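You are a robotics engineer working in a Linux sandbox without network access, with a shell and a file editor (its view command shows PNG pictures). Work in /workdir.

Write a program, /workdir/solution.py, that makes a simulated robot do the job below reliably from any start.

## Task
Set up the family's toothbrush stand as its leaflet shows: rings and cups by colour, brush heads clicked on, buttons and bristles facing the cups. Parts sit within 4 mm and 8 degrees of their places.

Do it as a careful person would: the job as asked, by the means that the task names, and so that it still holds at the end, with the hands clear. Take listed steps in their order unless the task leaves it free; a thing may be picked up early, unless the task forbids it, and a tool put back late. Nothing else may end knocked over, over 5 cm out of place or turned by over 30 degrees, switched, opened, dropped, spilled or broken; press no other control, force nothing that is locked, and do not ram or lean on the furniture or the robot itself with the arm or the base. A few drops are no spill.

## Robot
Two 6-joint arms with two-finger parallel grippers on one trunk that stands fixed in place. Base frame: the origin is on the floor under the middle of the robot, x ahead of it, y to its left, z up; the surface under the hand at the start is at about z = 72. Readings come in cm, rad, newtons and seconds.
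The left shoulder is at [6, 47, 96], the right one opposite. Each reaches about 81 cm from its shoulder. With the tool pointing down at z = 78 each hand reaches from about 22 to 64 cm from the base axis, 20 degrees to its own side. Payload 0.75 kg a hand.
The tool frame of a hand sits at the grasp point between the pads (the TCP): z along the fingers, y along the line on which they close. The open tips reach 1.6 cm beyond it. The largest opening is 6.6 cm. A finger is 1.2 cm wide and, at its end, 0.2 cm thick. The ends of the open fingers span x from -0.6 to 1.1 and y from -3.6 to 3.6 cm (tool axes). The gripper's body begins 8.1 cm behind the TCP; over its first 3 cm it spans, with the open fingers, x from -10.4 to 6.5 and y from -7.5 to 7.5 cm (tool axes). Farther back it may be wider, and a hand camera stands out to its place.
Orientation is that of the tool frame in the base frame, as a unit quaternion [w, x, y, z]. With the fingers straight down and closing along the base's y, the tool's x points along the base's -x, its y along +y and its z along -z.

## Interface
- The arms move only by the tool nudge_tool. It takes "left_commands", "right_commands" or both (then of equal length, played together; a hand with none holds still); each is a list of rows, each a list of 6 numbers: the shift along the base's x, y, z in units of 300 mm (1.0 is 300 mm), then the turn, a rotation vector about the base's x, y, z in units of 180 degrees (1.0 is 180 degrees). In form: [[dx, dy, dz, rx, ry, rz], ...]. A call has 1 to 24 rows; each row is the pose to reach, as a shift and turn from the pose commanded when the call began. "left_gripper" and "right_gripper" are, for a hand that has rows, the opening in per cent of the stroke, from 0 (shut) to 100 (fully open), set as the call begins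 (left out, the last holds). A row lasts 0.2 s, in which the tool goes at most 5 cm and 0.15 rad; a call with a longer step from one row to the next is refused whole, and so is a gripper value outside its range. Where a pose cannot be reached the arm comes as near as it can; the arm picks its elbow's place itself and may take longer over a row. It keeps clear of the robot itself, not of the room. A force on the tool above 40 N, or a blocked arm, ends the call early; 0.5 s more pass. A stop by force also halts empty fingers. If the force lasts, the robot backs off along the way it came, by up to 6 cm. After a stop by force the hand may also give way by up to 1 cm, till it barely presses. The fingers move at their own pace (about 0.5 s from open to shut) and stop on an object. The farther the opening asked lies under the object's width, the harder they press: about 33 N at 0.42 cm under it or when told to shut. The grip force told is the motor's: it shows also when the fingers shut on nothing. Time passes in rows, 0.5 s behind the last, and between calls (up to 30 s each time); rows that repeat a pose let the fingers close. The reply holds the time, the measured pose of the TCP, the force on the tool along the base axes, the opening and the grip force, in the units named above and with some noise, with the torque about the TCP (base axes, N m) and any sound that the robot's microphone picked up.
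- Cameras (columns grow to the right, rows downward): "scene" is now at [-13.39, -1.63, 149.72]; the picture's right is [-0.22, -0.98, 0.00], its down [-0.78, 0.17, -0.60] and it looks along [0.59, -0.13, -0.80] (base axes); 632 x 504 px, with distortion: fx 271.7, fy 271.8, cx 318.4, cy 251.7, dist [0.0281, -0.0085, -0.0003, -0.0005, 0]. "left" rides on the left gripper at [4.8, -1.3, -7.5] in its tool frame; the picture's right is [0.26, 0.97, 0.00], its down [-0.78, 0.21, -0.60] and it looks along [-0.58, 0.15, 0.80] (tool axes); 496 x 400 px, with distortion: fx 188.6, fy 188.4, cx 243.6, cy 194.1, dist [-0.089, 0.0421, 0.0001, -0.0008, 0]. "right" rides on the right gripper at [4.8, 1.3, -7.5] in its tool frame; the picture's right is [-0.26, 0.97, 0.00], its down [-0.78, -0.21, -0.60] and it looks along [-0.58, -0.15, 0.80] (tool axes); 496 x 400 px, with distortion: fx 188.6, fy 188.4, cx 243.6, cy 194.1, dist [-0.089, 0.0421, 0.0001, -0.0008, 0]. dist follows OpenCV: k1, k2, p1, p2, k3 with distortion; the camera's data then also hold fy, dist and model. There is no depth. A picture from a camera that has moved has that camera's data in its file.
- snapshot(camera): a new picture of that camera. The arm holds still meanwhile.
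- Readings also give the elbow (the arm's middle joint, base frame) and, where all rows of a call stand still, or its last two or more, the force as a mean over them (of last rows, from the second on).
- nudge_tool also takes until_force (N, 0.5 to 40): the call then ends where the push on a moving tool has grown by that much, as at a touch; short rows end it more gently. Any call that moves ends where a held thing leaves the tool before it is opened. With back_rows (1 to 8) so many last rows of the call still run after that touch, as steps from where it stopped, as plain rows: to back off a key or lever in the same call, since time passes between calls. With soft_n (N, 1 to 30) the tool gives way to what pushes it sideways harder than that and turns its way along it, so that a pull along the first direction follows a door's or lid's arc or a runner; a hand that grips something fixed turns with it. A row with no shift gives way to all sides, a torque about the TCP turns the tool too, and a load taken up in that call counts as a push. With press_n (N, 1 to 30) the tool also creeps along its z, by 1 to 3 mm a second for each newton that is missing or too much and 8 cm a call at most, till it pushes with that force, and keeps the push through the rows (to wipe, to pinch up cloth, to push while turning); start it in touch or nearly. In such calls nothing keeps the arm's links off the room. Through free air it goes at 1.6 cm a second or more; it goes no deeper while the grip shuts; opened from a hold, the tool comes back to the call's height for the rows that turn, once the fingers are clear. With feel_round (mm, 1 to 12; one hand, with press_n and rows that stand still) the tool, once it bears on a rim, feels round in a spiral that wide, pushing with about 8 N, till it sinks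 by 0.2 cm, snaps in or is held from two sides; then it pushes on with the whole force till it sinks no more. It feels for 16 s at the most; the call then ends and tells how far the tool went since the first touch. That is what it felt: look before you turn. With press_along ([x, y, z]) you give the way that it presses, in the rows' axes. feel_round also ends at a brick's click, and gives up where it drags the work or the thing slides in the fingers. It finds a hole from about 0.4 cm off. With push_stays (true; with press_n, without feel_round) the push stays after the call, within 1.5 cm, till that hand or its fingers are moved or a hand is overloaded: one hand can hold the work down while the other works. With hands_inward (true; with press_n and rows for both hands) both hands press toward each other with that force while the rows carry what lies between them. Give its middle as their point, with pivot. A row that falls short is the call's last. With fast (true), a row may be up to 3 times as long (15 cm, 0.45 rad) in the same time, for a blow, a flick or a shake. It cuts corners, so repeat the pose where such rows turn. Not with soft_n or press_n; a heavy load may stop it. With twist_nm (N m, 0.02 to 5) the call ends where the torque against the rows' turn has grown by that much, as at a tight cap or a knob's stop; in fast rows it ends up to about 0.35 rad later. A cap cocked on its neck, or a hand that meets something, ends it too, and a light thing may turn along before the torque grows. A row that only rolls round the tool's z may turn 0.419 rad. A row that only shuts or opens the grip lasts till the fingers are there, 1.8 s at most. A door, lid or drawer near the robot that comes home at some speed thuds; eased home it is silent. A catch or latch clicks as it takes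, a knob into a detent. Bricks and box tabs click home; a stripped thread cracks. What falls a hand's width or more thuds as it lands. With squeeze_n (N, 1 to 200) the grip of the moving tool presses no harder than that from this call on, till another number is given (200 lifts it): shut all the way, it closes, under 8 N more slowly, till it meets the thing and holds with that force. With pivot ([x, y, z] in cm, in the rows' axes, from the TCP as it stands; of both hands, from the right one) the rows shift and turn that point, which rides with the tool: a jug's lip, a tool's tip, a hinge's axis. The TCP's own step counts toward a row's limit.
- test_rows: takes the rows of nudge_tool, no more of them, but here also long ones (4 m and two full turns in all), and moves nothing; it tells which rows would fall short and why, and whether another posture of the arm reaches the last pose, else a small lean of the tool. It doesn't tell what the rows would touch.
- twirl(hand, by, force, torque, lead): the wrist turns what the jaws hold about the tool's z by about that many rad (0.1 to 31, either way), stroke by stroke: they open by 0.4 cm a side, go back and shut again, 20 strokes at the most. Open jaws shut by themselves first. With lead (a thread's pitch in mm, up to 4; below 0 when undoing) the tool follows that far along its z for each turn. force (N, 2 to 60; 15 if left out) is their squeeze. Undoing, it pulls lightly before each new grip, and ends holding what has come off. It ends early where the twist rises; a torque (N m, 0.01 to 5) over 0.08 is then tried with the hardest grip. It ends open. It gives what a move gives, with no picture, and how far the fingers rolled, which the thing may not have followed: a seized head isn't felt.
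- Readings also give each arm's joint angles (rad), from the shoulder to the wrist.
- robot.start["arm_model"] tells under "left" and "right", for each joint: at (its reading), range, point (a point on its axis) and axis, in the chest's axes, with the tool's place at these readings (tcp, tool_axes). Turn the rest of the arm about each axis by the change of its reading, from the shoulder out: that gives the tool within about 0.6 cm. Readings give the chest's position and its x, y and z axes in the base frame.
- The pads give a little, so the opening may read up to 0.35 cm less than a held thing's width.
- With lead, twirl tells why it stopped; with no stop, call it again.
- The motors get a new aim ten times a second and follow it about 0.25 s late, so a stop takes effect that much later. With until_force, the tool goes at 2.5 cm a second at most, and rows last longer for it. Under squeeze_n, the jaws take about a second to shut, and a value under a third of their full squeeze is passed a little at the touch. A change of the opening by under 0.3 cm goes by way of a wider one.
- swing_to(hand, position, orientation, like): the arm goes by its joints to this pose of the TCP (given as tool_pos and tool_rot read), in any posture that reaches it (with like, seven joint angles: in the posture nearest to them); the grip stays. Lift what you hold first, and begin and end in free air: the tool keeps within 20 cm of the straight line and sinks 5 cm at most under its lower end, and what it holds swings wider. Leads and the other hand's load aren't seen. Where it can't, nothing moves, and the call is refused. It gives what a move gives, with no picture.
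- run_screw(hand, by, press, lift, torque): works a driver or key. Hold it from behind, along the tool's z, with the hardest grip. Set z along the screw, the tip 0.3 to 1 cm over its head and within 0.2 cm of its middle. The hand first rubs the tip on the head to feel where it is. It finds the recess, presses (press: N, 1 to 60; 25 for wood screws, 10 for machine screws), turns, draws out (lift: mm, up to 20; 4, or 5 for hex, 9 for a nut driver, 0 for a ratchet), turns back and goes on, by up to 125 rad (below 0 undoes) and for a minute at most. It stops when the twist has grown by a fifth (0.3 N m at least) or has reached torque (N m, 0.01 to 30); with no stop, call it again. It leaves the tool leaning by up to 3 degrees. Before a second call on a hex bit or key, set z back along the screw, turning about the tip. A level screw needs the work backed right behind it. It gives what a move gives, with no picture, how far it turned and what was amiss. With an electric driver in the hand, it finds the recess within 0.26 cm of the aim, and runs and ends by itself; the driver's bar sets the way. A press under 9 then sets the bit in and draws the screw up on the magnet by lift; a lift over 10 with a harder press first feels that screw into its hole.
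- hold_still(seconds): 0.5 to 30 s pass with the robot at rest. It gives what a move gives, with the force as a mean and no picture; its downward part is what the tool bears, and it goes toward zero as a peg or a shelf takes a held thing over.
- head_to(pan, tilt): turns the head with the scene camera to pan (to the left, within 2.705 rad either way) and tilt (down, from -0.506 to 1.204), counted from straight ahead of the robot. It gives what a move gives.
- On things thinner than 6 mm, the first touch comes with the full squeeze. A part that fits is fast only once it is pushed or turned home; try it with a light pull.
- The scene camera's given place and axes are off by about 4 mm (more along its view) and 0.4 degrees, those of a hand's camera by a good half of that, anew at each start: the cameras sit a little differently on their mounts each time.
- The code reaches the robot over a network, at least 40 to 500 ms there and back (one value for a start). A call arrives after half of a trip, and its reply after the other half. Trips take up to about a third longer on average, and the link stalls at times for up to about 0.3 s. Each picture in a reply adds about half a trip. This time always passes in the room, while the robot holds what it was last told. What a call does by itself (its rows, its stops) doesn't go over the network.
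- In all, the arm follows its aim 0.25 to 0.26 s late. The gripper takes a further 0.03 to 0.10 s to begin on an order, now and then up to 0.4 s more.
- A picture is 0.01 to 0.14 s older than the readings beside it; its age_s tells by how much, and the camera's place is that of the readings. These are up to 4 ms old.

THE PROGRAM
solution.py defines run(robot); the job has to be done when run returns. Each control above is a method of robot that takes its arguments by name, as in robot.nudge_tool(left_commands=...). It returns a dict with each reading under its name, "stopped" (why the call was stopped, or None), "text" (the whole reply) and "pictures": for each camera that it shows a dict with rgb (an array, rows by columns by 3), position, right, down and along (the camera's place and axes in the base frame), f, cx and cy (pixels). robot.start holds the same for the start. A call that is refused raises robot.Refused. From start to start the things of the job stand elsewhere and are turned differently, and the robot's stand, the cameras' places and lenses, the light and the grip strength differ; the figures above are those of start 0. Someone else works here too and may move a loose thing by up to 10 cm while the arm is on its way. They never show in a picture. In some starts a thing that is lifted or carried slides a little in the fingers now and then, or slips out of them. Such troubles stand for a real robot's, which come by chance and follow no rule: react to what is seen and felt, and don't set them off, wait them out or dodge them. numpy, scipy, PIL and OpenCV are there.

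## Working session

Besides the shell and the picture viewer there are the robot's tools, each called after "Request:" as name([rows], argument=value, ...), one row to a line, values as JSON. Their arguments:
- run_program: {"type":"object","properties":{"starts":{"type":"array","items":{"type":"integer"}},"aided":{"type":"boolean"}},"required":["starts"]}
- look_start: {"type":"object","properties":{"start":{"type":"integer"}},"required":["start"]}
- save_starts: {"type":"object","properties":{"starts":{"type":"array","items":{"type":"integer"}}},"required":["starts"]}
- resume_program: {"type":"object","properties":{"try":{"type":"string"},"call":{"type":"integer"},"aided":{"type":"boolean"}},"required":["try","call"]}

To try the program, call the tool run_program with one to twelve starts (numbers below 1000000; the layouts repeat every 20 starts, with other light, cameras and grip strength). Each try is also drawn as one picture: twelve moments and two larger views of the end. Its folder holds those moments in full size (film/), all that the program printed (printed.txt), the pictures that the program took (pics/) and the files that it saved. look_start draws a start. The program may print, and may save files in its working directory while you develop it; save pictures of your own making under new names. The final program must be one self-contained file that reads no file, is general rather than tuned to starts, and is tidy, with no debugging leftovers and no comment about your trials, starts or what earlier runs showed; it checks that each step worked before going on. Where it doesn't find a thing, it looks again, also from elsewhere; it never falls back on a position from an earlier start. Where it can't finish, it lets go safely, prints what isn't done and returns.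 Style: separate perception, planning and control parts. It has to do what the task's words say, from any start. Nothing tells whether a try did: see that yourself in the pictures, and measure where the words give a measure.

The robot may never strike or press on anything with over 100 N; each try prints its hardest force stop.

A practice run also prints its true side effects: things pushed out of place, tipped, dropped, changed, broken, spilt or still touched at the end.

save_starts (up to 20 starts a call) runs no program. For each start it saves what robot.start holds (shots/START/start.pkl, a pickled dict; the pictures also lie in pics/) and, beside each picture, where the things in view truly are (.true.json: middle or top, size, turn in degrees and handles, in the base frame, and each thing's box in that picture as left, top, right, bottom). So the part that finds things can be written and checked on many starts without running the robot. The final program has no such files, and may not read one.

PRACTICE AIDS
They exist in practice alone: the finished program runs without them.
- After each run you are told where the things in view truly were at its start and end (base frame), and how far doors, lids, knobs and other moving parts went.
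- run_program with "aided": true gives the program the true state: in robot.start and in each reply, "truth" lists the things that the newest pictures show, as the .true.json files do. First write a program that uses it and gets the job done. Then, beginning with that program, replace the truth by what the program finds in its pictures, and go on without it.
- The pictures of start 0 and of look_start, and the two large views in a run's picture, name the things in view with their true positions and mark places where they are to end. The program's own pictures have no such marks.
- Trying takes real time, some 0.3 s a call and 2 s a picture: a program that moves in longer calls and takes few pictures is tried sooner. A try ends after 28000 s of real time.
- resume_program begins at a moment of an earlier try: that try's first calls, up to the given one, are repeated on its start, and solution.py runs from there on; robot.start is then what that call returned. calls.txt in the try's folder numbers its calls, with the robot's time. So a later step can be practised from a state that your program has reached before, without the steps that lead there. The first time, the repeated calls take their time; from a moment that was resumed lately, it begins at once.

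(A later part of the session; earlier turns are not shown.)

```bash
cd /workdir; ls; wc -l src/*; cat src/h_task.py
```

```text
build.py
dev
mont.py
pics
runs
shots
solution.py
src
start0
tab.py
    15 src/a_head.py
   171 src/b_geometry.py
   369 src/bb_shapes.py
   229 src/c_camera.py
   187 src/d_fit.py
   370 src/e_find.py
   453 src/f_plan.py
   219 src/g_control.py
   527 src/h_task.py
  2540 total


# ======================================================================================
# The job: moving about, looking, handling the parts, and the order of it all
# ======================================================================================

# Hand poses for the left arm (x, y, z, heading, tilt, roll), and the shifts by which one survey differs from the next.
SURVEY = [(58, 15, 98, -90, 40, 180), (63, 24, 100, -55, 45, 180), (47, 19, 98, -60, 45, 180), (41, 24, 100, -40, -15, 45),
          (49, 39, 98, -100, 30, 0), (48, 41, 98, 70, 10, 180), (43, 13, 97, -10, 40, 180), (38, 39, 98, -95, -10, 0),
          (26, 25, 98, 15, 20, 90)]
SURVEY_SHIFTS = [(0, 0, 0), (0, 0, 2), (-3, 3, 3), (2, 5, 2)]
PARKED = (30, 42, 100, -35, 10, 0)
STEPS = [(shape, place) for shape in (HANDLE, RING, HEAD, TUBE, CUP) for place in ((0,) if shape is TUBE else (1, 2, 0, 3))]


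class Mover:
    """Takes the arms about, round all that is in the way."""

    def __init__(self, rig, world):
        self.rig, self.world = rig, world

    def visit(self, arm, goals, space=None):
        """Takes an arm to the first of some joint angles to which there is a way; tells whether there was one."""
        space = space or Space(self.world, arm, self.rig.other(arm))
        for goal in goals:
            route = space.route(goal, arm.opening, arm.part and (arm.part.shape, arm.in_hand))
            if route is not None:
                for waypoints, pace in route:
                    self.rig.travel({arm: waypoints}, pace)
                return True
        return False

    def go(self, arm, goal):
        if not np.isfinite(goal).all() or not self.visit(arm, [goal]):
            raise Trouble(f"no way was found for the {arm.side} arm")

    def go_to(self, arm, tool):
        self.go(arm, arm.chain.solve(tool))

    def go_over(self, arm, tool):
        self.go(arm, Space(self.world, arm).over(arm.chain.solve(tool)))

    def parked(self, arm):
        return np.abs(arm.joints - arm.stance(*PARKED)).max() < 0.08

    def park(self, *arms):
        for arm in arms:
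            if not self.parked(arm):
                self.go(arm, arm.stance(*PARKED))


class Scout:
    """Takes the pictures that keep what is known of the table true."""

    def __init__(self, rig, world, mover):
        self.rig, self.world, self.mover, self.arms = rig, world, mover, rig.arms
        self.shifts = itertools.chain(SURVEY_SHIFTS[:1], itertools.cycle(SURVEY_SHIFTS[1:]))

    def look(self, arm=None):
        view = self.rig.look(arm)
        view.screens = [screen for other in self.arms if other is not arm for screen in other.screens(near=bool(arm))]
        return view

    def looks(self, arms):
        """Views from some arms; how they lie to the first one is only roughly known."""
        views = [self.look(arm) for arm in arms]
        for view in views[1:]:
            view.doubt = 0.25
        return views

    def open_up(self, arm):
        if arm.opening < STROKE - 0.3:
            self.rig.grip(arm, STROKE)

    def survey(self):
        """Views of the whole table, from other places than the last time; the head's comes last."""
        views, shift = [self.look(arm) for arm in self.arms], np.r_[next(self.shifts), 0, 0, 0]
        for stance in SURVEY:
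            self.rig.travel({arm: [arm.stance(*stance + shift)] for arm in self.arms})
            views += [self.look(arm) for arm in self.arms]
        self.rig.travel({arm: [arm.stance(*PARKED)] for arm in self.arms})
        return views + [self.look(arm) for arm in self.arms] + [self.look()]

    def get_bearings(self):
        """Calibrates the cameras and finds the stand and the parts."""
        views = self.survey()
        calibration = Calibration([arm.eye for arm in self.arms] + [self.rig.head])
        for view in views:
            calibration.add(view)
        calibration.solve()
        for view in views:
            view.screens = []
        balance_colours(views)
        find_stand(self.world, views)
        self.take_stock(views)
        self.world.pins = np.array([p.pose[:3, 3] for p in self.world.known() if p.shape is HEAD]).reshape(-1, 3)

    def search(self):
        """Looks over the whole table again."""
        self.mover.park(*self.arms)
        for arm in self.arms:
            self.open_up(arm)
        self.take_stock(self.survey())

    def take_stock(self, views):
        find_parts(self.world, views)
        self.miss(views[-1:])
        self.rig.thud = False
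        for part in self.world.known():
            part.views = best_views(views, part.pose, RING, [self.world], 4) if part.shape is RING and not part.seated else []
        dump(self, "survey")  #DBG

    def miss(self, views):
        """The loose parts that don't show where they were.  Unless one is then found elsewhere, it is just faint."""
        parts = gone(self.world, [part for part in self.world.known() if not part.seated and not part.faint], views)
        for part in parts:
            part.faint = True
        return parts

    def glance(self, arm):
        """Makes sure that no loose part has left its spot; gives the arm's view."""
        view = self.look(arm)
        for part in self.miss([view, self.look()]):
            raise Doubt(f"the {part} isn't seen where it was")
        return view

    def pinpoint(self, arm, part):
        """Fits a part before the hand.  How a ring leans is not told by one view against all the others."""
        view = self.glance(arm)
        fit = locate(self.world, part, part.pose, [view], 0.15 if part.seated else 0.25, front=False)
        if part.shape is RING and misfit(RING, fit.pose, part.pose).lean > 0.25 and fit.support > 0.25:
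            part.views.append(view)
            return locate(self.world, part, part.pose, part.views)
        return fit

    def watch(self, arm, goal):
        """Brings the other arm's camera to the place of the part that this arm holds; gives the arms that see it."""
        other = self.rig.other(arm)
        space, options = plan_watch(self.world, arm, other, goal)
        if not self.mover.visit(other, [q for _, q in options], space):
            return [arm]
        self.open_up(other)
        return [arm, other]

    def inspect(self, parts, front):
        """Close views of parts whose fronts have this bearing."""
        views = []
        for side in (-1, 1):
            options = [(cost + 1.5 * self.mover.parked(arm), arm, q) for arm in self.arms
                       for cost, q in plan_front_view(self.world, arm, parts, front, side)]
            for _, arm, q in sorted(options, key=lambda option: option[0]):
                self.mover.park(self.rig.other(arm))
                if self.mover.visit(arm, [q]):
                    self.open_up(arm)
                    views.append(self.look(arm))
                    break
        return views

    def study(self, part):
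        """Finds finely how a standing part is turned, going round it if its front isn't where it seemed to be."""
        front = yaw_of(part.pose)
        for _ in range(3 if lean_of(part.pose) < 0.2 else 0):
            views = self.inspect([part], front)
            fit = locate(self.world, part, part.pose, views)
            print("   study %.2f mark %.2f views %d" % (fit.support, fit.mark, len(views)), (fit.pose - part.pose)[:3, 3].round(2), "yaw %.1f -> %.1f" % tuple(np.degrees([yaw_of(part.pose), yaw_of(fit.pose)])), DEBUG["t"], len(DEBUG["recorder"].log))  #DBG
            if fit.support < 0.33 and gone(self.world, [part], views):
                raise Doubt(f"the {part} isn't seen where it was")
            shown = fit.support > 0.33 and fit.mark > 0.4
            part.pose = fit.pose if shown else part.pose
            part.studied = shown and abs(wrap(yaw_of(fit.pose) - front)) < rad(30)
            if part.studied:
                return
            front = yaw_of(fit.pose) if shown else front + rad(120)

    def check(self, part, views=()):
        """Finds out whether a part sits in its place, and how it and those stacked with it are turned."""
        world = self.world
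        stack = world.stack(part)
        fronts = [] if part.shape is CUP and len(views) > 1 else self.inspect(stack, yaw_of(world.goal(part)))
        for each in stack if fronts or views else ():
            fit, goal = locate_seated(world, each, fronts + list(views)), world.goal(each)
            print("   seat", each, "%.2f mark %.2f n %d fronts %d" % (fit.support, fit.mark, fit.count, len(fronts)), "aside %.2f above %.2f lean %.1f turn %.1f" % tuple(misfit(each.shape, fit.pose, goal) * np.array([1, 1, 57.3, 57.3])), DEBUG["t"], len(DEBUG["recorder"].log))  #DBG
            trusted = each.seated or each.clicked
            if each.shape.mark and fronts and fit.mark < 0.3 and not trusted:
                fit.pose = fit.pose @ upright((0, 0, 0), rad(120) - misfit(each.shape, fit.pose, goal).turned)
            seen = fit.merit > 0.38 or trusted and (fit.merit > 0.3 or fit.count < 30)
            slack = 1 if not trusted else 2 if each.shape is CUP else 3
            each.seated = seen and sits(each.shape, fit.pose, goal, slack)
            upheld = each.seated and (each.clicked or each.shape is not HEAD)
            each.pose = upright(goal[:3, 3], yaw_of(fit.pose)) if upheld else fit.pose
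            if not each.seated:
                world.unseat(each)
                if not seen:
                    raise Doubt(f"the {each} isn't seen in its place")
                return


class Worker:
    """Picks parts up, and puts them down or in their places."""

    # When a part doesn't go into its place: by how many leeways it is aimed farther along the hand's line of sight.
    HUNT = (0, 0, 1, -1, 2, -2)

    def __init__(self, rig, world, mover, scout):
        self.rig, self.world, self.mover, self.scout = rig, world, mover, scout

    def approach(self, arm, part, access):
        """Brings the open hand before a part, and makes sure of where that is."""
        ready = shifted(part.pose @ access.grasp, access.away)
        self.mover.park(self.rig.other(arm))
        self.mover.go_over(arm, ready)
        self.rig.grip(arm, access.opening)
        self.scout.glance(arm)
        self.mover.go_to(arm, ready)
        fit = self.scout.pinpoint(arm, part)
        miss = misfit(part.shape, fit.pose, part.pose)
        print("   seen %.2f n %d" % (fit.support, fit.count), (fit.pose - part.pose)[:3, 3].round(2), "lean %.1f" % np.degrees(miss.lean), DEBUG["t"], len(DEBUG["recorder"].log))  #DBG
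        if fit.support < 0.25 or miss.lean > 0.25 and part.shape is not RING:
            raise Doubt(f"the {part} isn't where it was")
        part.pose = fit.pose
        if miss.aside > 0.5 or miss.lean > 0.25:
            raise Trouble(f"the {part} has moved")

    def take(self, arm, part, access):
        """Closes the fingers on a part where it rests."""
        rig = self.rig
        self.approach(arm, part, access)
        tool = shifted(part.pose @ access.grasp, -UP * 0.15 * (part.shape is RING))
        rig.straight(arm, shifted(tool, access.away * 0.25))
        for near_enough in (0, 0.2, 0.35):
            if np.linalg.norm(difference(tool, arm.tool)[:3]) > near_enough:
                rig.straight(arm, tool, 0.5, free=False)
        in_hand = inverse(arm.tool) @ part.pose
        in_hand[1, 3] = inverse(access.grasp)[1, 3]
        print("   at grasp", (difference(tool, arm.tool)[:3] * 10).round(1))  #DBG
        if np.linalg.norm(difference(tool, arm.tool)[:3]) < 0.4:
            rig.grip(arm, 0, GRIPS[part.shape].squeeze)
        print("   gripped", arm.opening, round(width_at(part.shape, access.grasp), 2), (difference(tool, arm.tool)[:3] * 10).round(1), len(DEBUG["recorder"].log))  #DBG
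        if not -0.6 < arm.opening - width_at(part.shape, access.grasp) < 0.35:
            part.misses.append(tool)
            self.release(arm, access)
            raise Doubt(f"the {part} wasn't gripped")
        arm.part, arm.in_hand, arm.gripped, part.views = part, in_hand, in_hand, []

    def release(self, arm, access):
        arm.part = None
        self.rig.grip(arm, access.opening)
        self.rig.straight(arm, shifted(arm.tool, access.away))

    def check_hold(self, arm, views=None):
        """Makes sure that the part is still in the hand, and finds how it lies there; tells whether it was seen."""
        part = arm.part
        if arm.opening < 0.25:
            raise Doubt(f"the {part} slipped out of the fingers")
        views = views or [self.scout.look(arm)]
        fit, slid = locate_held(self.world, part, arm.tool, arm.gripped, views)
        change = difference(inverse(arm.tool) @ fit.pose, arm.in_hand)  #DBG
        print("   held %.2f n %d spread %.2f" % (fit.support, fit.count, fit.spread), change[:3].round(2), np.degrees(change[3:]).round(1), arm.opening, "slid" * slid, " ".join("%.2f" % f.support for f in DEBUG["slides"]))  #DBG
        if fit.support < 0.33:
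            return False
        part.pose = fit.pose
        if slid:
            arm.gripped = inverse(arm.tool) @ fit.pose
        if part.shape is HEAD and (roll := roll_of_held(fit.pose, views[0])) is not None:
            print("   roll %.1f" % np.degrees(roll))  #DBG
            turn = upright((0, 0, 0), 0.45 * roll)
            part.pose, part.studied, arm.gripped = fit.pose @ turn, True, arm.gripped @ turn
        arm.in_hand = inverse(arm.tool) @ part.pose
        return True

    def set_down(self, plan):
        """Puts the held part on the tray."""
        arm, part = plan.arm, plan.part
        self.mover.go_to(arm, shifted(tool_for(arm, plan.goal, plan.goal @ plan.place.grasp), UP * 2.5))
        tippy = part.shape not in (RING, CUP) and lean_of(plan.goal) < 0.1
        self.check_hold(arm, self.scout.looks(self.scout.watch(arm, plan.goal) if tippy else [arm]))
        tool = tool_for(arm, plan.goal, arm.tool)
        self.rig.straight(arm, shifted(tool, UP * 0.5), 0.5)
        self.rig.straight(arm, shifted(tool, -UP * 0.25), 0.3, free=False)
        pose = tool @ arm.in_hand
        self.release(arm, plan.place)
        fit = locate(self.world, part, pose, [self.scout.look(arm)], front=False)
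        print("   staged %.2f" % fit.support, (fit.pose - pose)[:3, 3].round(2), DEBUG["t"], len(DEBUG["recorder"].log))  #DBG
        part.pose = fit.pose
        if fit.support < 0.38:
            raise Doubt(f"the {part} isn't seen where it was put")

    def align(self, arm, watchers, hover):
        """Holds the part straight over its place, as the cameras see both; gives that place."""
        part = arm.part
        for _ in range(4):
            goal, views, borne = locate_goal(self.world, part, self.scout.looks(watchers))
            seen = self.check_hold(arm, views)
            miss = misfit(part.shape, part.pose, shifted(goal, hover))
            print("   hover aside %.2f above %.2f lean %.1f turn %.1f" % tuple(miss * np.array([1, 1, 57.3, 57.3])), DEBUG["t"], len(DEBUG["recorder"].log))  #DBG
            if seen and borne and (np.abs(miss) < [0.3, 0.4, 0.05, 0.035]).all():
                break
            self.rig.straight(arm, shifted(tool_for(arm, goal, arm.tool), hover), 0.5)
        if not borne:
            self.world.unseat(self.world.bearer(part))
            raise Doubt(f"the handle for the {part} isn't seen in its place")
        if not seen:
            raise Trouble(f"the {part} isn't seen in the hand")
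        if miss.aside > 0.7 or miss.above > 0.8:
            raise Trouble(f"the {part} can't be brought over its place")
        return goal

    def insert(self, arm, goal):
        """Lowers the held part into or onto its place; tells whether it got there."""
        part, rig = arm.part, self.rig
        depth = GRIPS[part.shape].depth

        def left():
            return part.pose[2, 3] - goal[2, 3]

        if part.shape is RING:
            depth, tool = NECK_TOP - SHOULDER, tool_for(arm, goal, arm.tool)
            rig.straight(arm, shifted(tool, UP * (depth + 0.4)), 0.4)
            rig.straight(arm, shifted(tool, UP * (depth - 0.7)), 0.3, free=False)
        else:
            rig.glide(arm, arm.in_hand[:3, 3], goal[:3, 3] + UP * (depth + 0.05))
        if left() > depth - 0.33 and misfit(part.shape, part.pose, goal).aside < 0.3:
            rig.shift(arm, [-UP * 0.2, -UP * 0.4])
            print("   again", ((part.pose - goal)[:3, 3] * 10).round(1), arm.force)  #DBG
        if left() > depth - 0.33:
            return False
        if left() > -0.3 and not part.clicked:
            rig.straight(arm, shifted(arm.tool, -UP * (left() + 0.3)), 0.3, free=False)
        print("   down", ((part.pose - goal)[:3, 3] * 10).round(1), arm.force, DEBUG["t"], len(DEBUG["recorder"].log))  #DBG
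        return left() < 0.45

    def click(self, arm, goal):
        """Presses the held head ever harder till it clicks; tells whether it gave as it does on the handle's shaft."""
        part, astray = arm.part, False
        for force in self.rig.presses(arm, arm.in_hand[:3, 3], () if part.clicked else (4, 8, 12, 15, 18, 22)):
            sunk = goal[2, 3] - part.pose[2, 3]
            astray = force <= 8 and sunk > 1.0 or force == 8 and sunk < 0.1
            if part.clicked or astray:
                break
        self.rig.ease_off(arm)
        return part.clicked or not astray

    def place(self, plan):
        """Puts the held part in its place."""
        arm, part, rig = plan.arm, plan.part, self.rig
        hover = UP * GRIPS[part.shape].depth + (0.7 * UP if part.shape is RING else -1.2 * arm.slant(plan.goal[:3, 3]))
        tool = shifted(tool_for(arm, plan.goal, plan.goal @ plan.place.grasp), hover)
        self.mover.go_to(arm, shifted(tool, UP * 1.2))
        self.check_hold(arm)
        rig.straight(arm, shifted(tool_for(arm, plan.goal, tool), hover), 0.5)
        watchers = self.scout.watch(arm, plan.goal)
        ahead, drift = unit((plan.goal - arm.tool @ arm.eye.seat)[:3, 3] * LEVEL), np.zeros(3)
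        for leeways in self.HUNT:
            goal = self.align(arm, watchers, hover)
            aim = shifted(goal, ahead * leeways * GRIPS[part.shape].leeway)
            if self.insert(arm, shifted(aim, -drift)) and (not part.studied or self.click(arm, goal)):
                self.release(arm, plan.place)
                return self.scout.check(part, [self.scout.look(watcher) for watcher in watchers])
            drift = np.clip(drift + 0.4 * (part.pose - aim)[:3, 3] * LEVEL, -0.15, 0.15)
            rig.straight(arm, shifted(arm.tool, UP * (goal[2, 3] + hover[2] - part.pose[2, 3])), 0.5, free=False)
            rig.straight(arm, shifted(tool_for(arm, goal, arm.tool), hover), 0.5)
        raise Trouble(f"the {part} doesn't go into its place")

    def put(self, plan):
        (self.place if plan.final else self.set_down)(plan)

    def transfer(self, plan):
        arm, part = plan.arm, plan.part
        self.take(arm, part, plan.pick)
        level, width = part.pose[2, 3], arm.opening
        self.rig.straight(arm, shifted(arm.tool, UP * LIFT), 0.6)
        self.check_hold(arm)
        if part.shape is HANDLE and arm.opening < width - 0.5:
            self.rig.straight(arm, shifted(arm.tool, UP * (level - part.pose[2, 3])), 0.4, free=False)
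            self.release(arm, plan.pick)
            raise Doubt(f"the {part} slid down to its neck")
        self.put(plan)

    def carry_on(self, arm, goal, final):
        """Plans anew for a part that is still in the hand."""
        self.mover.park(self.rig.other(arm))
        self.check_hold(arm)
        plan = Planner(self.world, [arm], arm.part).onward(goal, final and self.world.has_place(arm.part.shape, arm.part.place))
        if not plan:
            raise Trouble(f"there is no room to put the {arm.part} down")
        self.put(plan)

    def let_go(self, arm):
        """Lowers a part that can't be put anywhere else to what is under it."""
        cloud = arm.part.cloud
        try:
            self.rig.straight(arm, shifted(arm.tool, -UP * (cloud[:, 2] - self.world.ground(cloud)).min()), 0.4, free=False)
        finally:
            self.release(arm, Access(0, None, UP * LIFT, min(arm.opening + 1.5, STROKE)))
        raise Doubt("a part had to be let go")

    def adjust(self, part):
        """Turns a seated part in its place, and clicks a head on."""
        turn = turn_wanted(self.world, part)
        plan = plan_turn(self.world, self.rig.arms, part, turn)
        if not plan:
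            raise Trouble(f"the {part} can't be gripped in its place")
        print("adjust", plan.part, part.place, plan.arm.side, "%.1f by %.1f" % (plan.cost, np.degrees(turn)), angles(plan.part.pose @ plan.pick.grasp), DEBUG["t"], len(DEBUG["recorder"].log))  #DBG
        arm = plan.arm
        self.take(arm, plan.part, plan.pick)
        try:
            if turn:
                self.rig.turn(arm, part.pose[:3, 3], turn)
            if part.shape is HEAD and not part.clicked:
                self.click(arm, self.world.goal(part))
        finally:
            self.release(arm, plan.place)
        self.scout.check(part)


class Job:
    """Works through the leaflet's steps, and takes up again what goes wrong."""

    MOVES = 10

    def __init__(self, robot):
        self.rig, self.world = Rig(robot), World()
        self.mover = Mover(self.rig, self.world)
        self.scout = Scout(self.rig, self.world, self.mover)
        self.worker = Worker(self.rig, self.world, self.mover, self.scout)
        self.mishaps, self.unsure, self.moves = (Trouble, robot.Refused, np.linalg.LinAlgError), False, Counter()

    def attempt(self, action, *arguments):
        """Tells whether an action went well.  If not, notes what has to be looked for again."""
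        try:
            action(*arguments)
            return True
        except self.mishaps as mishap:
            print(f"Setback: {mishap}.")
            setback(self)  #DBG
            self.unsure |= isinstance(mishap, Doubt)
        for arm in self.rig.arms:
            if arm.part:
                self.rig.grip(arm, 0, GRIPS[arm.part.shape].squeeze)
                if arm.opening < 0.25:
                    arm.part.pose, arm.part, self.unsure = None, None, True
        return False

    def done(self, shape, place):
        """Whether nothing is left to do about a step.  Once a head is clicked on, turning the brush falls to its step."""
        part = self.world.seated(shape, place)
        if not part or shape is HEAD and not part.clicked:
            return False
        return shape is HANDLE and self.world.stack(part)[-1].clicked or not turn_wanted(self.world, part)

    def advance(self, shape, place):
        """Makes one move toward having a step done."""
        world = self.world
        if self.unsure or self.rig.thud or not (world.seated(shape, place) or candidates(world, shape, place)):
            self.scout.search()
            self.unsure = False
        if world.seated(shape, place):
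            return self.worker.adjust(world.seated(shape, place))
        parts = candidates(world, shape, place)
        if not parts:
            self.moves[shape, place] += 2
            raise Trouble(f"a {shape.kind} isn't found")
        goal = world.goal(parts[0], place)
        if parts[0].place == place and sits(shape, parts[0].pose, goal, 1.5):
            self.scout.check(parts[0])
        if not parts[0].seated:
            plan = plan_step(world, self.rig.arms, parts, goal)
            if plan and plan.final and shape is HEAD:
                self.scout.study(plan.part)
                plan = plan_step(world, self.rig.arms, [plan.part], goal)
            self.carry(plan, parts, place, goal)

    def carry(self, plan, parts, place, goal):
        """Carries out a transfer, and sees to it that the hand is empty afterwards."""
        if not plan:
            self.moves[parts[0].shape, place] += 2
            raise Doubt(f"no grasp is found for the {parts[0]}")
        print(plan.part, place, plan.arm.side, "final" if plan.final else "staged", "%.1f" % plan.cost, angles(plan.part.pose @ plan.pick.grasp), angles(plan.goal @ plan.place.grasp), DEBUG["t"], len(DEBUG["recorder"].log))  #DBG
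        if plan.part in parts:
            self.world.assign(plan.part, place)
        self.attempt(self.worker.transfer, plan)
        for final in (plan.final, False, False):
            if plan.arm.part:
                self.attempt(self.worker.carry_on, plan.arm, goal, final)
        if plan.arm.part:
            self.worker.let_go(plan.arm)

    def work(self, steps):
        """Keeps at the first of the steps that is open and hasn't used up its moves."""
        while todo := [s for s in steps if self.world.has_place(*s) and not self.done(*s) and self.moves[s] < self.MOVES]:
            self.moves[todo[0]] += 1
            self.attempt(self.advance, *todo[0])
            dump(self, "step")  #DBG

    def recheck(self, parts):
        for part in parts:
            if part.seated:
                self.attempt(self.scout.check, part)

    def look_back(self):
        """Looks closely at any part that, from afar, seems to have left its place."""
        self.mover.park(*self.rig.arms)
        self.recheck(gone(self.world, self.world.known(), [self.scout.look()]))

    def do(self):
        """Gives the steps that aren't done."""
        if not any(self.attempt(self.scout.get_bearings) for _ in SURVEY_SHIFTS):
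            return STEPS
        self.unsure = len(self.world.known()) < len(self.world.parts)
        self.work([step for step in STEPS if step[0] is not CUP])
        self.recheck([part for part in self.world.parts if part.shape is HEAD])
        self.work(STEPS)
        self.attempt(self.look_back)
        self.work(STEPS)
        for arm in self.rig.arms:
            self.attempt(self.mover.park, arm)
        dump(self, "end")  #DBG
        return [step for step in STEPS
                if not self.done(*step) or np.abs(turns_due(self.world, self.world.seated(*step))).max() > rad(8)]


def run(robot):
    undone = Job(robot).do()
    for shape, place in undone:
        print(f"Not done: the {shape.kind}" + ("." if shape is TUBE else f" of the {COLOURS[place]} place."))
    if not undone:
        print("The stand is set up.")
```

```bash
cd /workdir; cat src/e_find.py
```

```text
# ======================================================================================
# Perception: finding the stand and the parts
# ======================================================================================

def balance_colours(views):
    """Sets each eye's gain so that the tray's grey mat looks the same to all."""
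    middle = np.array([(x, y, 72.5) for x in range(32, 52) for y in range(-18, 19)], float)
    for eye in {view.eye for view in views}:
        rgb = np.vstack([sample(v.rgb, v.project(middle[v.sees(middle)])) for v in views if v.eye is eye]).astype(float)
        grey = rgb[(rgb[:, 0] < 1.08 * rgb[:, 2]) & (np.ptp(rgb, axis=1) < 0.25 * rgb[:, 1]) & (rgb[:, 1] > 55)]
        if len(grey) > 50:
            darker = grey[grey[:, 1] < 1.25 * np.percentile(grey[:, 1], 35)]
            eye.gain = np.array([108, 113, 118]) / darker[:, 1].mean() / np.median(darker / darker[:, 1:2], axis=0)


def resting(shape, turn):
    """The pose in which a shape, turned about so, rests on the level z = 0 with its middle over the origin."""
    across = np.cross(UP, turn[:, 2])
    turns = [rotation(across * pitch) @ turn for pitch in rad(np.arange(-8, 9))]
    turn = min(turns, key=lambda t: t[2] @ shape.middle - (shape.cloud @ t[2]).min())
    return make_pose(np.r_[-turn[:2] @ shape.middle, -(shape.cloud @ turn[2]).min()], turn)


def contrast(within, round_about):
    return within / within.sum() - round_about / round_about.sum()


class Votes:
    """For each cell of a grid over the table, the share of the views that see each tint there."""

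    CELL = 0.45

    def __init__(self, views, floor, layers):
        """floor gives the height of the lowest layer at the grid's points."""
        x, y = np.meshgrid(np.arange(18, 82, self.CELL), np.arange(-58, 54, self.CELL), indexing="ij")
        self.base = np.stack([x, y, 0 * x], -1)
        self.base[..., 2] = floor(self.base)
        self.cells = self.base + UP * self.CELL * np.arange(layers)[:, None, None, None]
        counts = np.zeros((len(TINTS),) + self.cells.shape[:3], np.uint8)
        for view in views:
            tints = np.array([view.tints_at(layer) for layer in self.cells])
            for index, count in enumerate(counts):
                count += tints == index
        self.seen = len(views) - counts[0]
        self.shares = {name: count / (self.seen + np.float32(0.7)) for name, count in zip(TINTS, counts)}

    def match(self, tint, kernel):
        return sum(cv2.filter2D(layer, -1, weights, borderType=cv2.BORDER_REPLICATE)
                   for layer, weights in zip(self.shares[tint], kernel) if weights.any())

    def offsets(self, reach, layers):
        steps = np.arange(-int(reach / self.CELL), int(reach / self.CELL) + 1) * self.CELL
        z, x, y = np.meshgrid(np.arange(layers) * self.CELL, steps, steps, indexing="ij")
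        return np.stack([x, y, z], -1)

    def candidates(self, shape, tint, poses, count):
        """The best places for a shape that is of the tint within and of other tints round about."""
        scores = []
        for pose in poses:
            local = apply(inverse(pose), self.offsets(shape.extent + 1.5, len(self.cells)) + UP * self.CELL)
            distance = shape.distance(local)
            within = (distance < 0.02) & (local[..., 2] > shape.plain[0]) & (local[..., 2] < shape.plain[1])
            round_about = (distance > 0.45) & (distance < 1.2)
            if shape is RING and pose[2, 2] > 0.9:
                within &= distance > -0.6
                round_about[2:] = False
            scores.append(self.match(tint, contrast(within, round_about)))
        best, which = np.max(scores, axis=0), np.argmax(scores, axis=0)
        peaks = np.argwhere(best >= cv2.dilate(best, np.ones((7, 7))))
        peaks = sorted(map(tuple, peaks), key=lambda cell: -best[cell])[:count]
        return [(best[cell], shifted(poses[which[cell]], self.base[cell] - UP * self.CELL)) for cell in peaks]

    def forget(self, part):
        near = np.linalg.norm(self.base[..., :2] - part.middle[:2], axis=-1) < part.shape.extent + 1
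        cells = np.zeros(self.seen.shape, bool)
        cells[:, near] = part.distance(self.cells[:, near]) < 0.6
        self.shares[part.colour][cells] = 0

    def clutter(self, world):
        """Points on what else stands about: holders on the tray, cloths beside it and the leaflet behind it."""
        inside, local = world.inside_tray(self.base), apply(inverse(world.stand), self.base)
        holders = (self.shares["wood"][1] > 0.5) & (inside > 1.2) & ~world.on_stand(self.base, 1.0)
        cloths = (sum(self.shares[tint][2] for tint in COLOURS) > 0.72) & (inside < -1)
        leaflet = (self.shares["pale"][1] > 0.7) & (inside < -2) & (local[..., 0] > 5) & (np.abs(local[..., 1]) < 20)
        for part in world.known():
            cloths &= part.distance(self.cells[2]) > 2
            leaflet &= part.distance(self.cells[1]) > 1.5
        leaflet = cv2.morphologyEx(leaflet.astype(np.uint8), cv2.MORPH_OPEN, np.ones((1, 9))) > 0
        leaflet &= ~np.roll(leaflet, 1, axis=0)
        lean = UP + 0.2 * world.stand[:3, 0]
        points = np.vstack([self.cells[1][holders], self.cells[5][cloths]] + [self.base[leaflet] + lean * z for z in range(22)])
        return points[np.unique(np.floor(points / 0.9), axis=0, return_index=True)[1]]


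def find_stand(world, views):
    """Finds the stand by its rows of coloured labels and socket rims, and then the tray's outline."""
    votes = Votes(views, lambda points: 71.0, 15)
    x, y, _ = np.moveaxis(votes.offsets(3.5, 1)[0], -1, 0)
    label, rim, marks = np.maximum(np.abs(x) - 0.6, np.abs(y) - 2.2), np.abs(np.hypot(x, y) - 1.77) - 0.2, []
    for colour, place in zip(COLOURS, STAND.PLACES):
        for edge, ahead, lift in ((label, STAND.LABELS, 0), (rim, 0, 2)):
            kernel = contrast(edge < 0, (edge > 0.4) & (edge < 1))
            answer = [cv2.filter2D(layer, -1, kernel) for layer in votes.shares[colour][lift:lift + 13]]
            marks.append((np.array([ahead, place, 0]), np.sqrt(np.maximum(answer, 0))))
    best = (0, None)
    for yaw in rad(np.arange(-36, 37, 2)):
        score = np.mean([np.roll(answer, np.rint(-rotation(UP * yaw) @ spot / votes.CELL).astype(int)[:2], axis=(1, 2))
                         for spot, answer in marks], axis=0)
        cell = np.unravel_index(score.argmax(), score.shape)
        if score[cell] > best[0]:
            best = score[cell], upright(votes.cells[cell] - UP * STAND.DECK, yaw)
    fit = Fit(STAND, best[1], views, freedom(0.3, (0, 0, 0.025))) if best[0] > 0.2 else None
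    print("stand", best[0], fit and fit.support)  #DBG
    if not fit or fit.support < 0.3:
        raise Trouble("the stand wasn't found")
    world.stand = fit.pose
    votes = Votes(views, lambda points: world.stand[2, 3] + STAND.TRAY, 1)
    mat = (votes.shares["mat"][0] > 0.3) | world.on_stand(votes.base)
    mat = cv2.morphologyEx(mat.astype(np.uint8), cv2.MORPH_OPEN, np.ones((5, 5)))
    _, regions, sizes, _ = cv2.connectedComponentsWithStats(mat)
    local = apply(inverse(world.stand), votes.base[regions == 1 + sizes[1:, cv2.CC_STAT_AREA].argmax()])
    low, high = np.percentile(local, [0.3, 99.7], axis=0)
    world.tray, world.tray_size = world.stand @ make_pose((low + high) / 2), (high - low)[:2] / 2 + 1.15


def best_views(views, pose, shape, screens, count=7):
    points = apply(pose, shape.cloud[::max(1, len(shape.cloud) // 20)])
    worth = [v.sees(points, screens).mean() * v.focal / np.linalg.norm(v.position - points.mean(axis=0)) for v in views]
    return [views[i] for i in np.argsort(worth)[::-1][:count] if worth[i] > 0]


def screens_near(world, pose, *but):
    return [world] + [p for p in world.known(*but) if np.linalg.norm((p.middle - pose[:3, 3])[:2]) < 16]


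def find_front(fit, shape, views, screens, least):
    """Turns a fit to the shape's mark, if the views show it at least so well."""
    if shape.mark and fit.count:
        turned, fit.mark = turn_to_mark(shape, fit.pose, [fit.aligned(view) for view in views], screens)
        if fit.mark > least:
            fit.pose = turned
    return fit


def perches(world, shape, pose):
    """Other poses that a part found about at pose may have: at the tray's edge, a ring may lean on it or lie beside it."""
    middle = apply(pose, shape.middle)
    if shape is RING and abs(world.inside_tray(middle)) < 2:
        local = apply(inverse(world.tray), middle)
        axis = np.argmax(np.abs(local[:2]) - world.tray_size)
        hinge = np.cross(UP, world.tray[:3, axis]) * np.sign(local[axis])
        for level, lean in ((STAND.TRAY, 0), (STAND.TABLE, 0), (STAND.TABLE, rad(27)), (STAND.TABLE, rad(42))):
            height = world.stand[2, 3] + level + shape.radius * np.sin(lean) + shape.middle[2] * np.cos(lean)
            yield make_pose((*middle[:2], height), rotation(hinge * lean)) @ make_pose(-shape.middle)


def play_of(world, part, pose, doubt, front):
    """The freedom of a part that rests about at pose."""
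    shape = part.shape
    level = lean_of(pose) < 0.06 and (part.seated or not world.on_stand(pose[:3, 3], shape.radius))
    if shape is RING:
        level &= abs(world.inside_tray(pose[:3, 3])) > 1.5
        return freedom((doubt, doubt, 0.06 if level else 0.5 * doubt), np.array([1, 1, 0]) * (0.01 if level else 0.4 * doubt), pose[:3, :3])
    if level:
        return freedom((doubt, doubt, 0.06), (0.008, 0.008, 0.8 * doubt * (shape is TUBE and front)))
    return freedom(doubt, 0.3 * doubt * np.array([1, 1, 2 * (shape is TUBE and front)]), pose[:3, :3])


def locate(world, part, pose, views, doubt=0.3, front=True):
    """Fits a part that rests about at pose."""
    shape, screens = part.shape, screens_near(world, pose, part)
    views = best_views(views, pose, shape, screens)
    fits = [Fit(shape, start, views, play_of(world, part, start, doubt, front), screens=screens)
            for start in (pose, *perches(world, shape, pose))]
    fit = max(fits, key=lambda fit: fit.support + 0.03 * (fit is fits[0] and part.pose is pose))
    return find_front(fit, shape, views, screens, 0.02) if front else fit


def locate_held(world, part, tool, gripped, views):
    """Fits a part between the fingers, where it may have slid down or swung about their axis since it was gripped.

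    Also tells whether it plainly lies otherwise than it did then.
    """
    across, both = tool[:3, 1], len(views) > 1
    upward = unit(UP - across * across[2])
    columns = freedom((0.18 if both else 0.08, 0.08, 0.35), (0.012, 0.12 if both and part.shape is not HEAD else 0.04, 0.012),
                      np.c_[np.cross(across, upward), across, upward])
    if part.shape is TUBE and both:
        columns = np.c_[columns, np.r_[0, 0, 0, 0.1 * part.pose[:3, 2]]]
    options = dict(pivot=apply(tool, (0.3, 0, 0.6)), screens=screens_near(world, part.pose, part))
    first = patient_fit(part.shape, tool @ gripped, views, columns, **options)
    slides = (0, 1, 2, 3, 4.2) if part.shape in (HANDLE, TUBE) and lean_of(part.pose) < 0.6 else (0,)
    others = [Fit(part.shape, shifted(part.pose, -slide * part.pose[:3, 2]), views, columns, **options) for slide in slides]
    best = max(others, key=lambda fit: fit.support + 0.015 * (fit is others[0]))
    DEBUG["slides"] = [first] + others  #DBG
    return best if best.support > first.support + 0.04 else first, both and best.support > first.support + 0.08


def roll_of_held(pose, view):
    """By how much a held head is turned about its axis from this pose, as the hand's own camera sees it; None if it can't."""
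    if abs(bearing_of(view, pose)) > rad(38):
        return None
    view = view.moved(np.zeros(3), 0.001)
    view.blocked, view.screens = np.zeros_like(view.blocked), []
    fit = Fit(HEAD, pose, [view], freedom((0.02, 0.08, 0.02), (0.015, 0.005, 0.015), view.tool[:3, :3]), pivot=apply(pose, UP * 1.5))
    turned, merit = turn_to_mark(HEAD, fit.pose, [view], reach=rad(20))
    return yaw_of(inverse(fit.pose) @ turned) if merit > 0.7 else None


def locate_goal(world, part, views):
    """Where the part's place is by these views, the views aligned on what bears it, and whether that may be there at all."""
    handle, goal = world.bearer(part), world.goal(part)
    if handle:
        fit = Fit(HANDLE, handle.pose, views, freedom(0.25, (0.008, 0.008, 0)), screens=screens_near(world, goal, handle))
    else:
        fit = Fit(STAND, world.stand, views, freedom(0.25, (0, 0, 0.006)), pivot=goal[:3, 3], screens=screens_near(world, goal))
    print("   goal fit %.2f n %d spread %.2f" % (fit.support, fit.count, fit.spread), (world.goal(part, bearer=fit.pose) - goal)[:3, 3].round(2), [s.round(2) for s in fit.slips.values()])  #DBG
    if fit.support < 0.25:
        return goal, views, not handle or fit.support > 0.2 or fit.count < 60
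    return world.goal(part, bearer=fit.pose), [fit.aligned(view) for view in views], True


def locate_seated(world, part, views):
    """Fits a part that should sit in its place; its pose is told as it lies to what bears it."""
    goal, views, _ = locate_goal(world, part, [view.moved(np.zeros(3), 0.2) for view in views])
    screens = screens_near(world, goal, part)
    lean = {RING: 0.1, HEAD: 0.015 if part.clicked else 0.05}.get(part.shape, 0.02)
    columns = freedom(0.2, (lean, lean, 0.1 * (part.shape is TUBE)))
    fit = patient_fit(part.shape, upright(goal[:3, 3], yaw_of(part.pose)), views, columns, screens=screens)
    find_front(fit, part.shape, views, screens, 0.3)
    fit.pose = shifted(fit.pose, (world.goal(part) - goal)[:3, 3])
    return fit


def presence(world, part, view):
    """The share of a part's outline that a view shows in the part's tint; None if the view can't tell."""
    shape = part.shape
    cloud = shape.cloud[(shape.cloud[:, 2] >= shape.plain[0]) & (shape.cloud[:, 2] <= min(shape.plain[1], SHOULDER))]
    points = apply(part.pose, cloud[::max(1, len(cloud) // 60)])
    seen = view.sees(points, [world] + world.known(part))
    if seen.mean() < 0.6 or np.linalg.norm(view.position - part.middle) > view.focal * shape.radius / (6 if view.eye.chain else 1.8):
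        return None
    tinted = cv2.dilate((view.tints == TINTS.index(part.colour)).astype(np.uint8), np.ones((3, 3)))
    return sample(tinted, view.project(points[seen]), cv2.INTER_NEAREST).mean()


def gone(world, parts, views):
    """Those of the parts that these views should show and don't."""
    shares = {part: [share for view in views if (share := presence(world, part, view)) is not None] for part in parts}
    if any(s and min(s) < 0.5 for s in shares.values()): print("   presence", " ".join("%s%s:%s" % (p.shape.kind[:2], p.colour[0].upper() * (p.colour != "pale"), "/".join("%.0f" % (x * 10) for x in s)) for p, s in shares.items() if s and min(s) < 0.5))  #DBG
    return [part for part, seen in shares.items() if seen and max(seen) < 0.25]


def standing_poses(shape):
    return [upright((0, 0, 0), rad(yaw)) for yaw in (range(0, 180, 20) if shape is TUBE else [0])]


def lying_poses(shape):
    return [resting(shape, rotation(UP * rad(yaw)) @ rotation([0, np.pi / 2, 0])) for yaw in range(0, 360, 15)]


class Flanks:
    """How well one view shows edges along both sides of a rod that runs through each of some points."""

    def __init__(self, view, points, radius):
        grey = cv2.GaussianBlur(view.rgb.mean(axis=2, dtype=np.float32), (0, 0), 1.0)
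        self.gradient = np.dstack([cv2.Scharr(grey, cv2.CV_32F, dx, 1 - dx, scale=1 / 32) for dx in (1, 0)])
        self.seen = view.sees(points) & (np.linalg.norm(points - view.position, axis=1) < view.focal / 4)
        points = points[self.seen]
        self.pixels, self.rays = view.project(points), unit(points - view.position)
        self.slopes = np.stack([view.project(points + radius * axis) - self.pixels for axis in np.eye(3)], -1)

    def along(self, axis):
        way = unit(self.slopes @ axis)
        side = (self.slopes @ unit(np.cross(axis, self.rays))[..., None])[..., 0]
        gx, gy = np.moveaxis(sample(self.gradient, [self.pixels + side, self.pixels - side]), -1, 0)
        clean = np.maximum(np.abs(gy * way[:, 0] - gx * way[:, 1]) - 1.5 * np.abs(gx * way[:, 0] + gy * way[:, 1]) - 0.5, 0)
        strength = np.zeros(len(self.seen))
        strength[self.seen] = np.sqrt((clean / (clean + 3)).prod(axis=0))
        return strength


def fallen_handles(world, views, count):
    """Likely poses of a handle whose colour doesn't set it off, as on the stand, or that lies propped up on something."""
    votes = Votes(views, lambda points: world.stand[2, 3] + STAND.TABLE + 1, 16)
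    room = (votes.shares["pale"] > 0.45) & (votes.cells[..., 2] > world.ground(votes.base) + 0.7) & (world.inside_tray(votes.base) > -6)
    cells, points, options = np.argwhere(room), votes.cells[room], []
    flanks = [Flanks(view, points, HANDLE.radius) for view in views]
    answer = np.zeros(room.shape, np.float32)
    for heading in rad(np.arange(0, 180, 6)):
        way = rotation(UP * heading)[:, 0]
        answer[room] = sum(each.along(way) for each in flanks) / (sum(each.seen for each in flanks) + 1.0)
        hopeful = np.argsort(-answer[room])[:len(points) // 5]
        for axis in unit(way + UP * np.arange(-0.56, 0.6, 0.08)[:, None]):
            steps = np.rint(np.outer(np.arange(-5, 6), np.roll(axis, 1)) / votes.CELL).astype(int)
            scores = answer[tuple(np.clip(cells[hopeful, None] + steps, 0, np.array(room.shape) - 1).T)].mean(axis=0)
            options += [(scores[i], points[hopeful[i]], axis) for i in np.argsort(-scores)[:12]]
    for _ in range(count):
        if options:
            score, point, axis = max(options, key=lambda option: option[0])
            options = [o for o in options if abs(o[2] @ axis) < 0.96 or np.linalg.norm(np.cross(o[1] - point, axis)) > 1.2]
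            print("  rod %.2f" % score, point.round(1), axis.round(2))  #DBG
            for way, offset in itertools.product((axis, -axis), (-1, 0, 1)):
                across = unit(np.cross(way, UP))
                yield make_pose(point - way * (SHOULDER / 2 + offset), np.c_[across, np.cross(way, across), way])


def apart(world, part, pose):
    """Whether no other part is known to be where this one would be."""
    return all(other.distance(apply(pose, part.shape.middle)) > 0 for other in world.known(part) if other is not world.bearer(part))


def weigh(world, part, score, pose, views):
    """How likely a part is about at a pose for which the colours give this score, and its fitted pose."""
    if score < 0.15:
        return 0, None
    fit = locate(world, part, pose, views)
    print("  cand", part, "%.2f sup %.2f mark %.2f n %d lean %.0f" % (score, fit.support, fit.mark, fit.count, np.degrees(lean_of(fit.pose))), fit.pose[:3, 3].round(1))  #DBG
    if fit.support < 0.3 or not apart(world, part, fit.pose):
        return 0, None
    return fit.merit + score / 2 - 0.2 * world.on_stand(pose[:3, 3]), fit.pose


def find_standing(world, part, votes, views):
    """The pose of a part that plainly stands on the tray or the table, or None."""
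    options = votes.candidates(part.shape, part.colour, standing_poses(part.shape), 6)
    fits = (weigh(world, part, score, pose, views) for score, pose in options if not world.on_stand(pose[:3, 3]))
    return next((pose for likelihood, pose in fits if likelihood > 0.65), None)


def find_anyhow(world, part, votes, views):
    """The likeliest pose of a part that may stand, lie or have dropped into its place, or None."""
    options = (votes.candidates(part.shape, part.colour, standing_poses(part.shape), 4)
               + votes.candidates(part.shape, part.colour, lying_poses(part.shape), 10))
    if world.has_place(part.shape, part.place):
        options.append((0.55, world.goal(part)))
    likelihood, pose = max((weigh(world, part, *option, views) for option in options), key=lambda fit: fit[0])
    return pose if likelihood > 0.52 else None


def find_fallen(world, part, votes, views):
    """The likeliest pose of a handle by its outline alone, or None."""
    fits = (locate(world, part, pose, views) for pose in (fallen_handles(world, views, 5) if part.shape is HANDLE else ()))
    fit = max((fit for fit in fits if apart(world, part, fit.pose)), key=lambda fit: fit.merit, default=None)
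    return fit.pose if fit and fit.merit > 0.44 else None


def find_parts(world, views):
    """Finds each loose part anew where it was or else anywhere, and notes what else is about."""
    for part in world.known():
        fit = locate(world, part, part.pose, views)
        print("  again", part, part.seated, "%.2f mark %.2f n %d" % (fit.support, fit.mark, fit.count))  #DBG
        if part.seated and fit.count > 60 and fit.support < 0.22:
            world.unseat(part)
        if not part.seated and fit.merit > 0.42 + 0.08 * world.on_stand(part.pose[:3, 3]):
            part.pose = fit.pose
        elif not part.seated:
            part.pose, part.faint, part.clicked = None, False, False
    votes = Votes(views, lambda points: world.ground(points) + Votes.CELL, 34)
    for part in world.known():
        votes.forget(part)
    for find, shape in itertools.product((find_standing, find_anyhow, find_fallen), (CUP, TUBE, HANDLE, HEAD, RING)):
        for part in world.parts:
            if part.shape is shape and part.pose is None:
                part.pose = find(world, part, votes, views)
                if part.pose is not None:
                    votes.forget(part)
    world.clutter = votes.clutter(world)
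```

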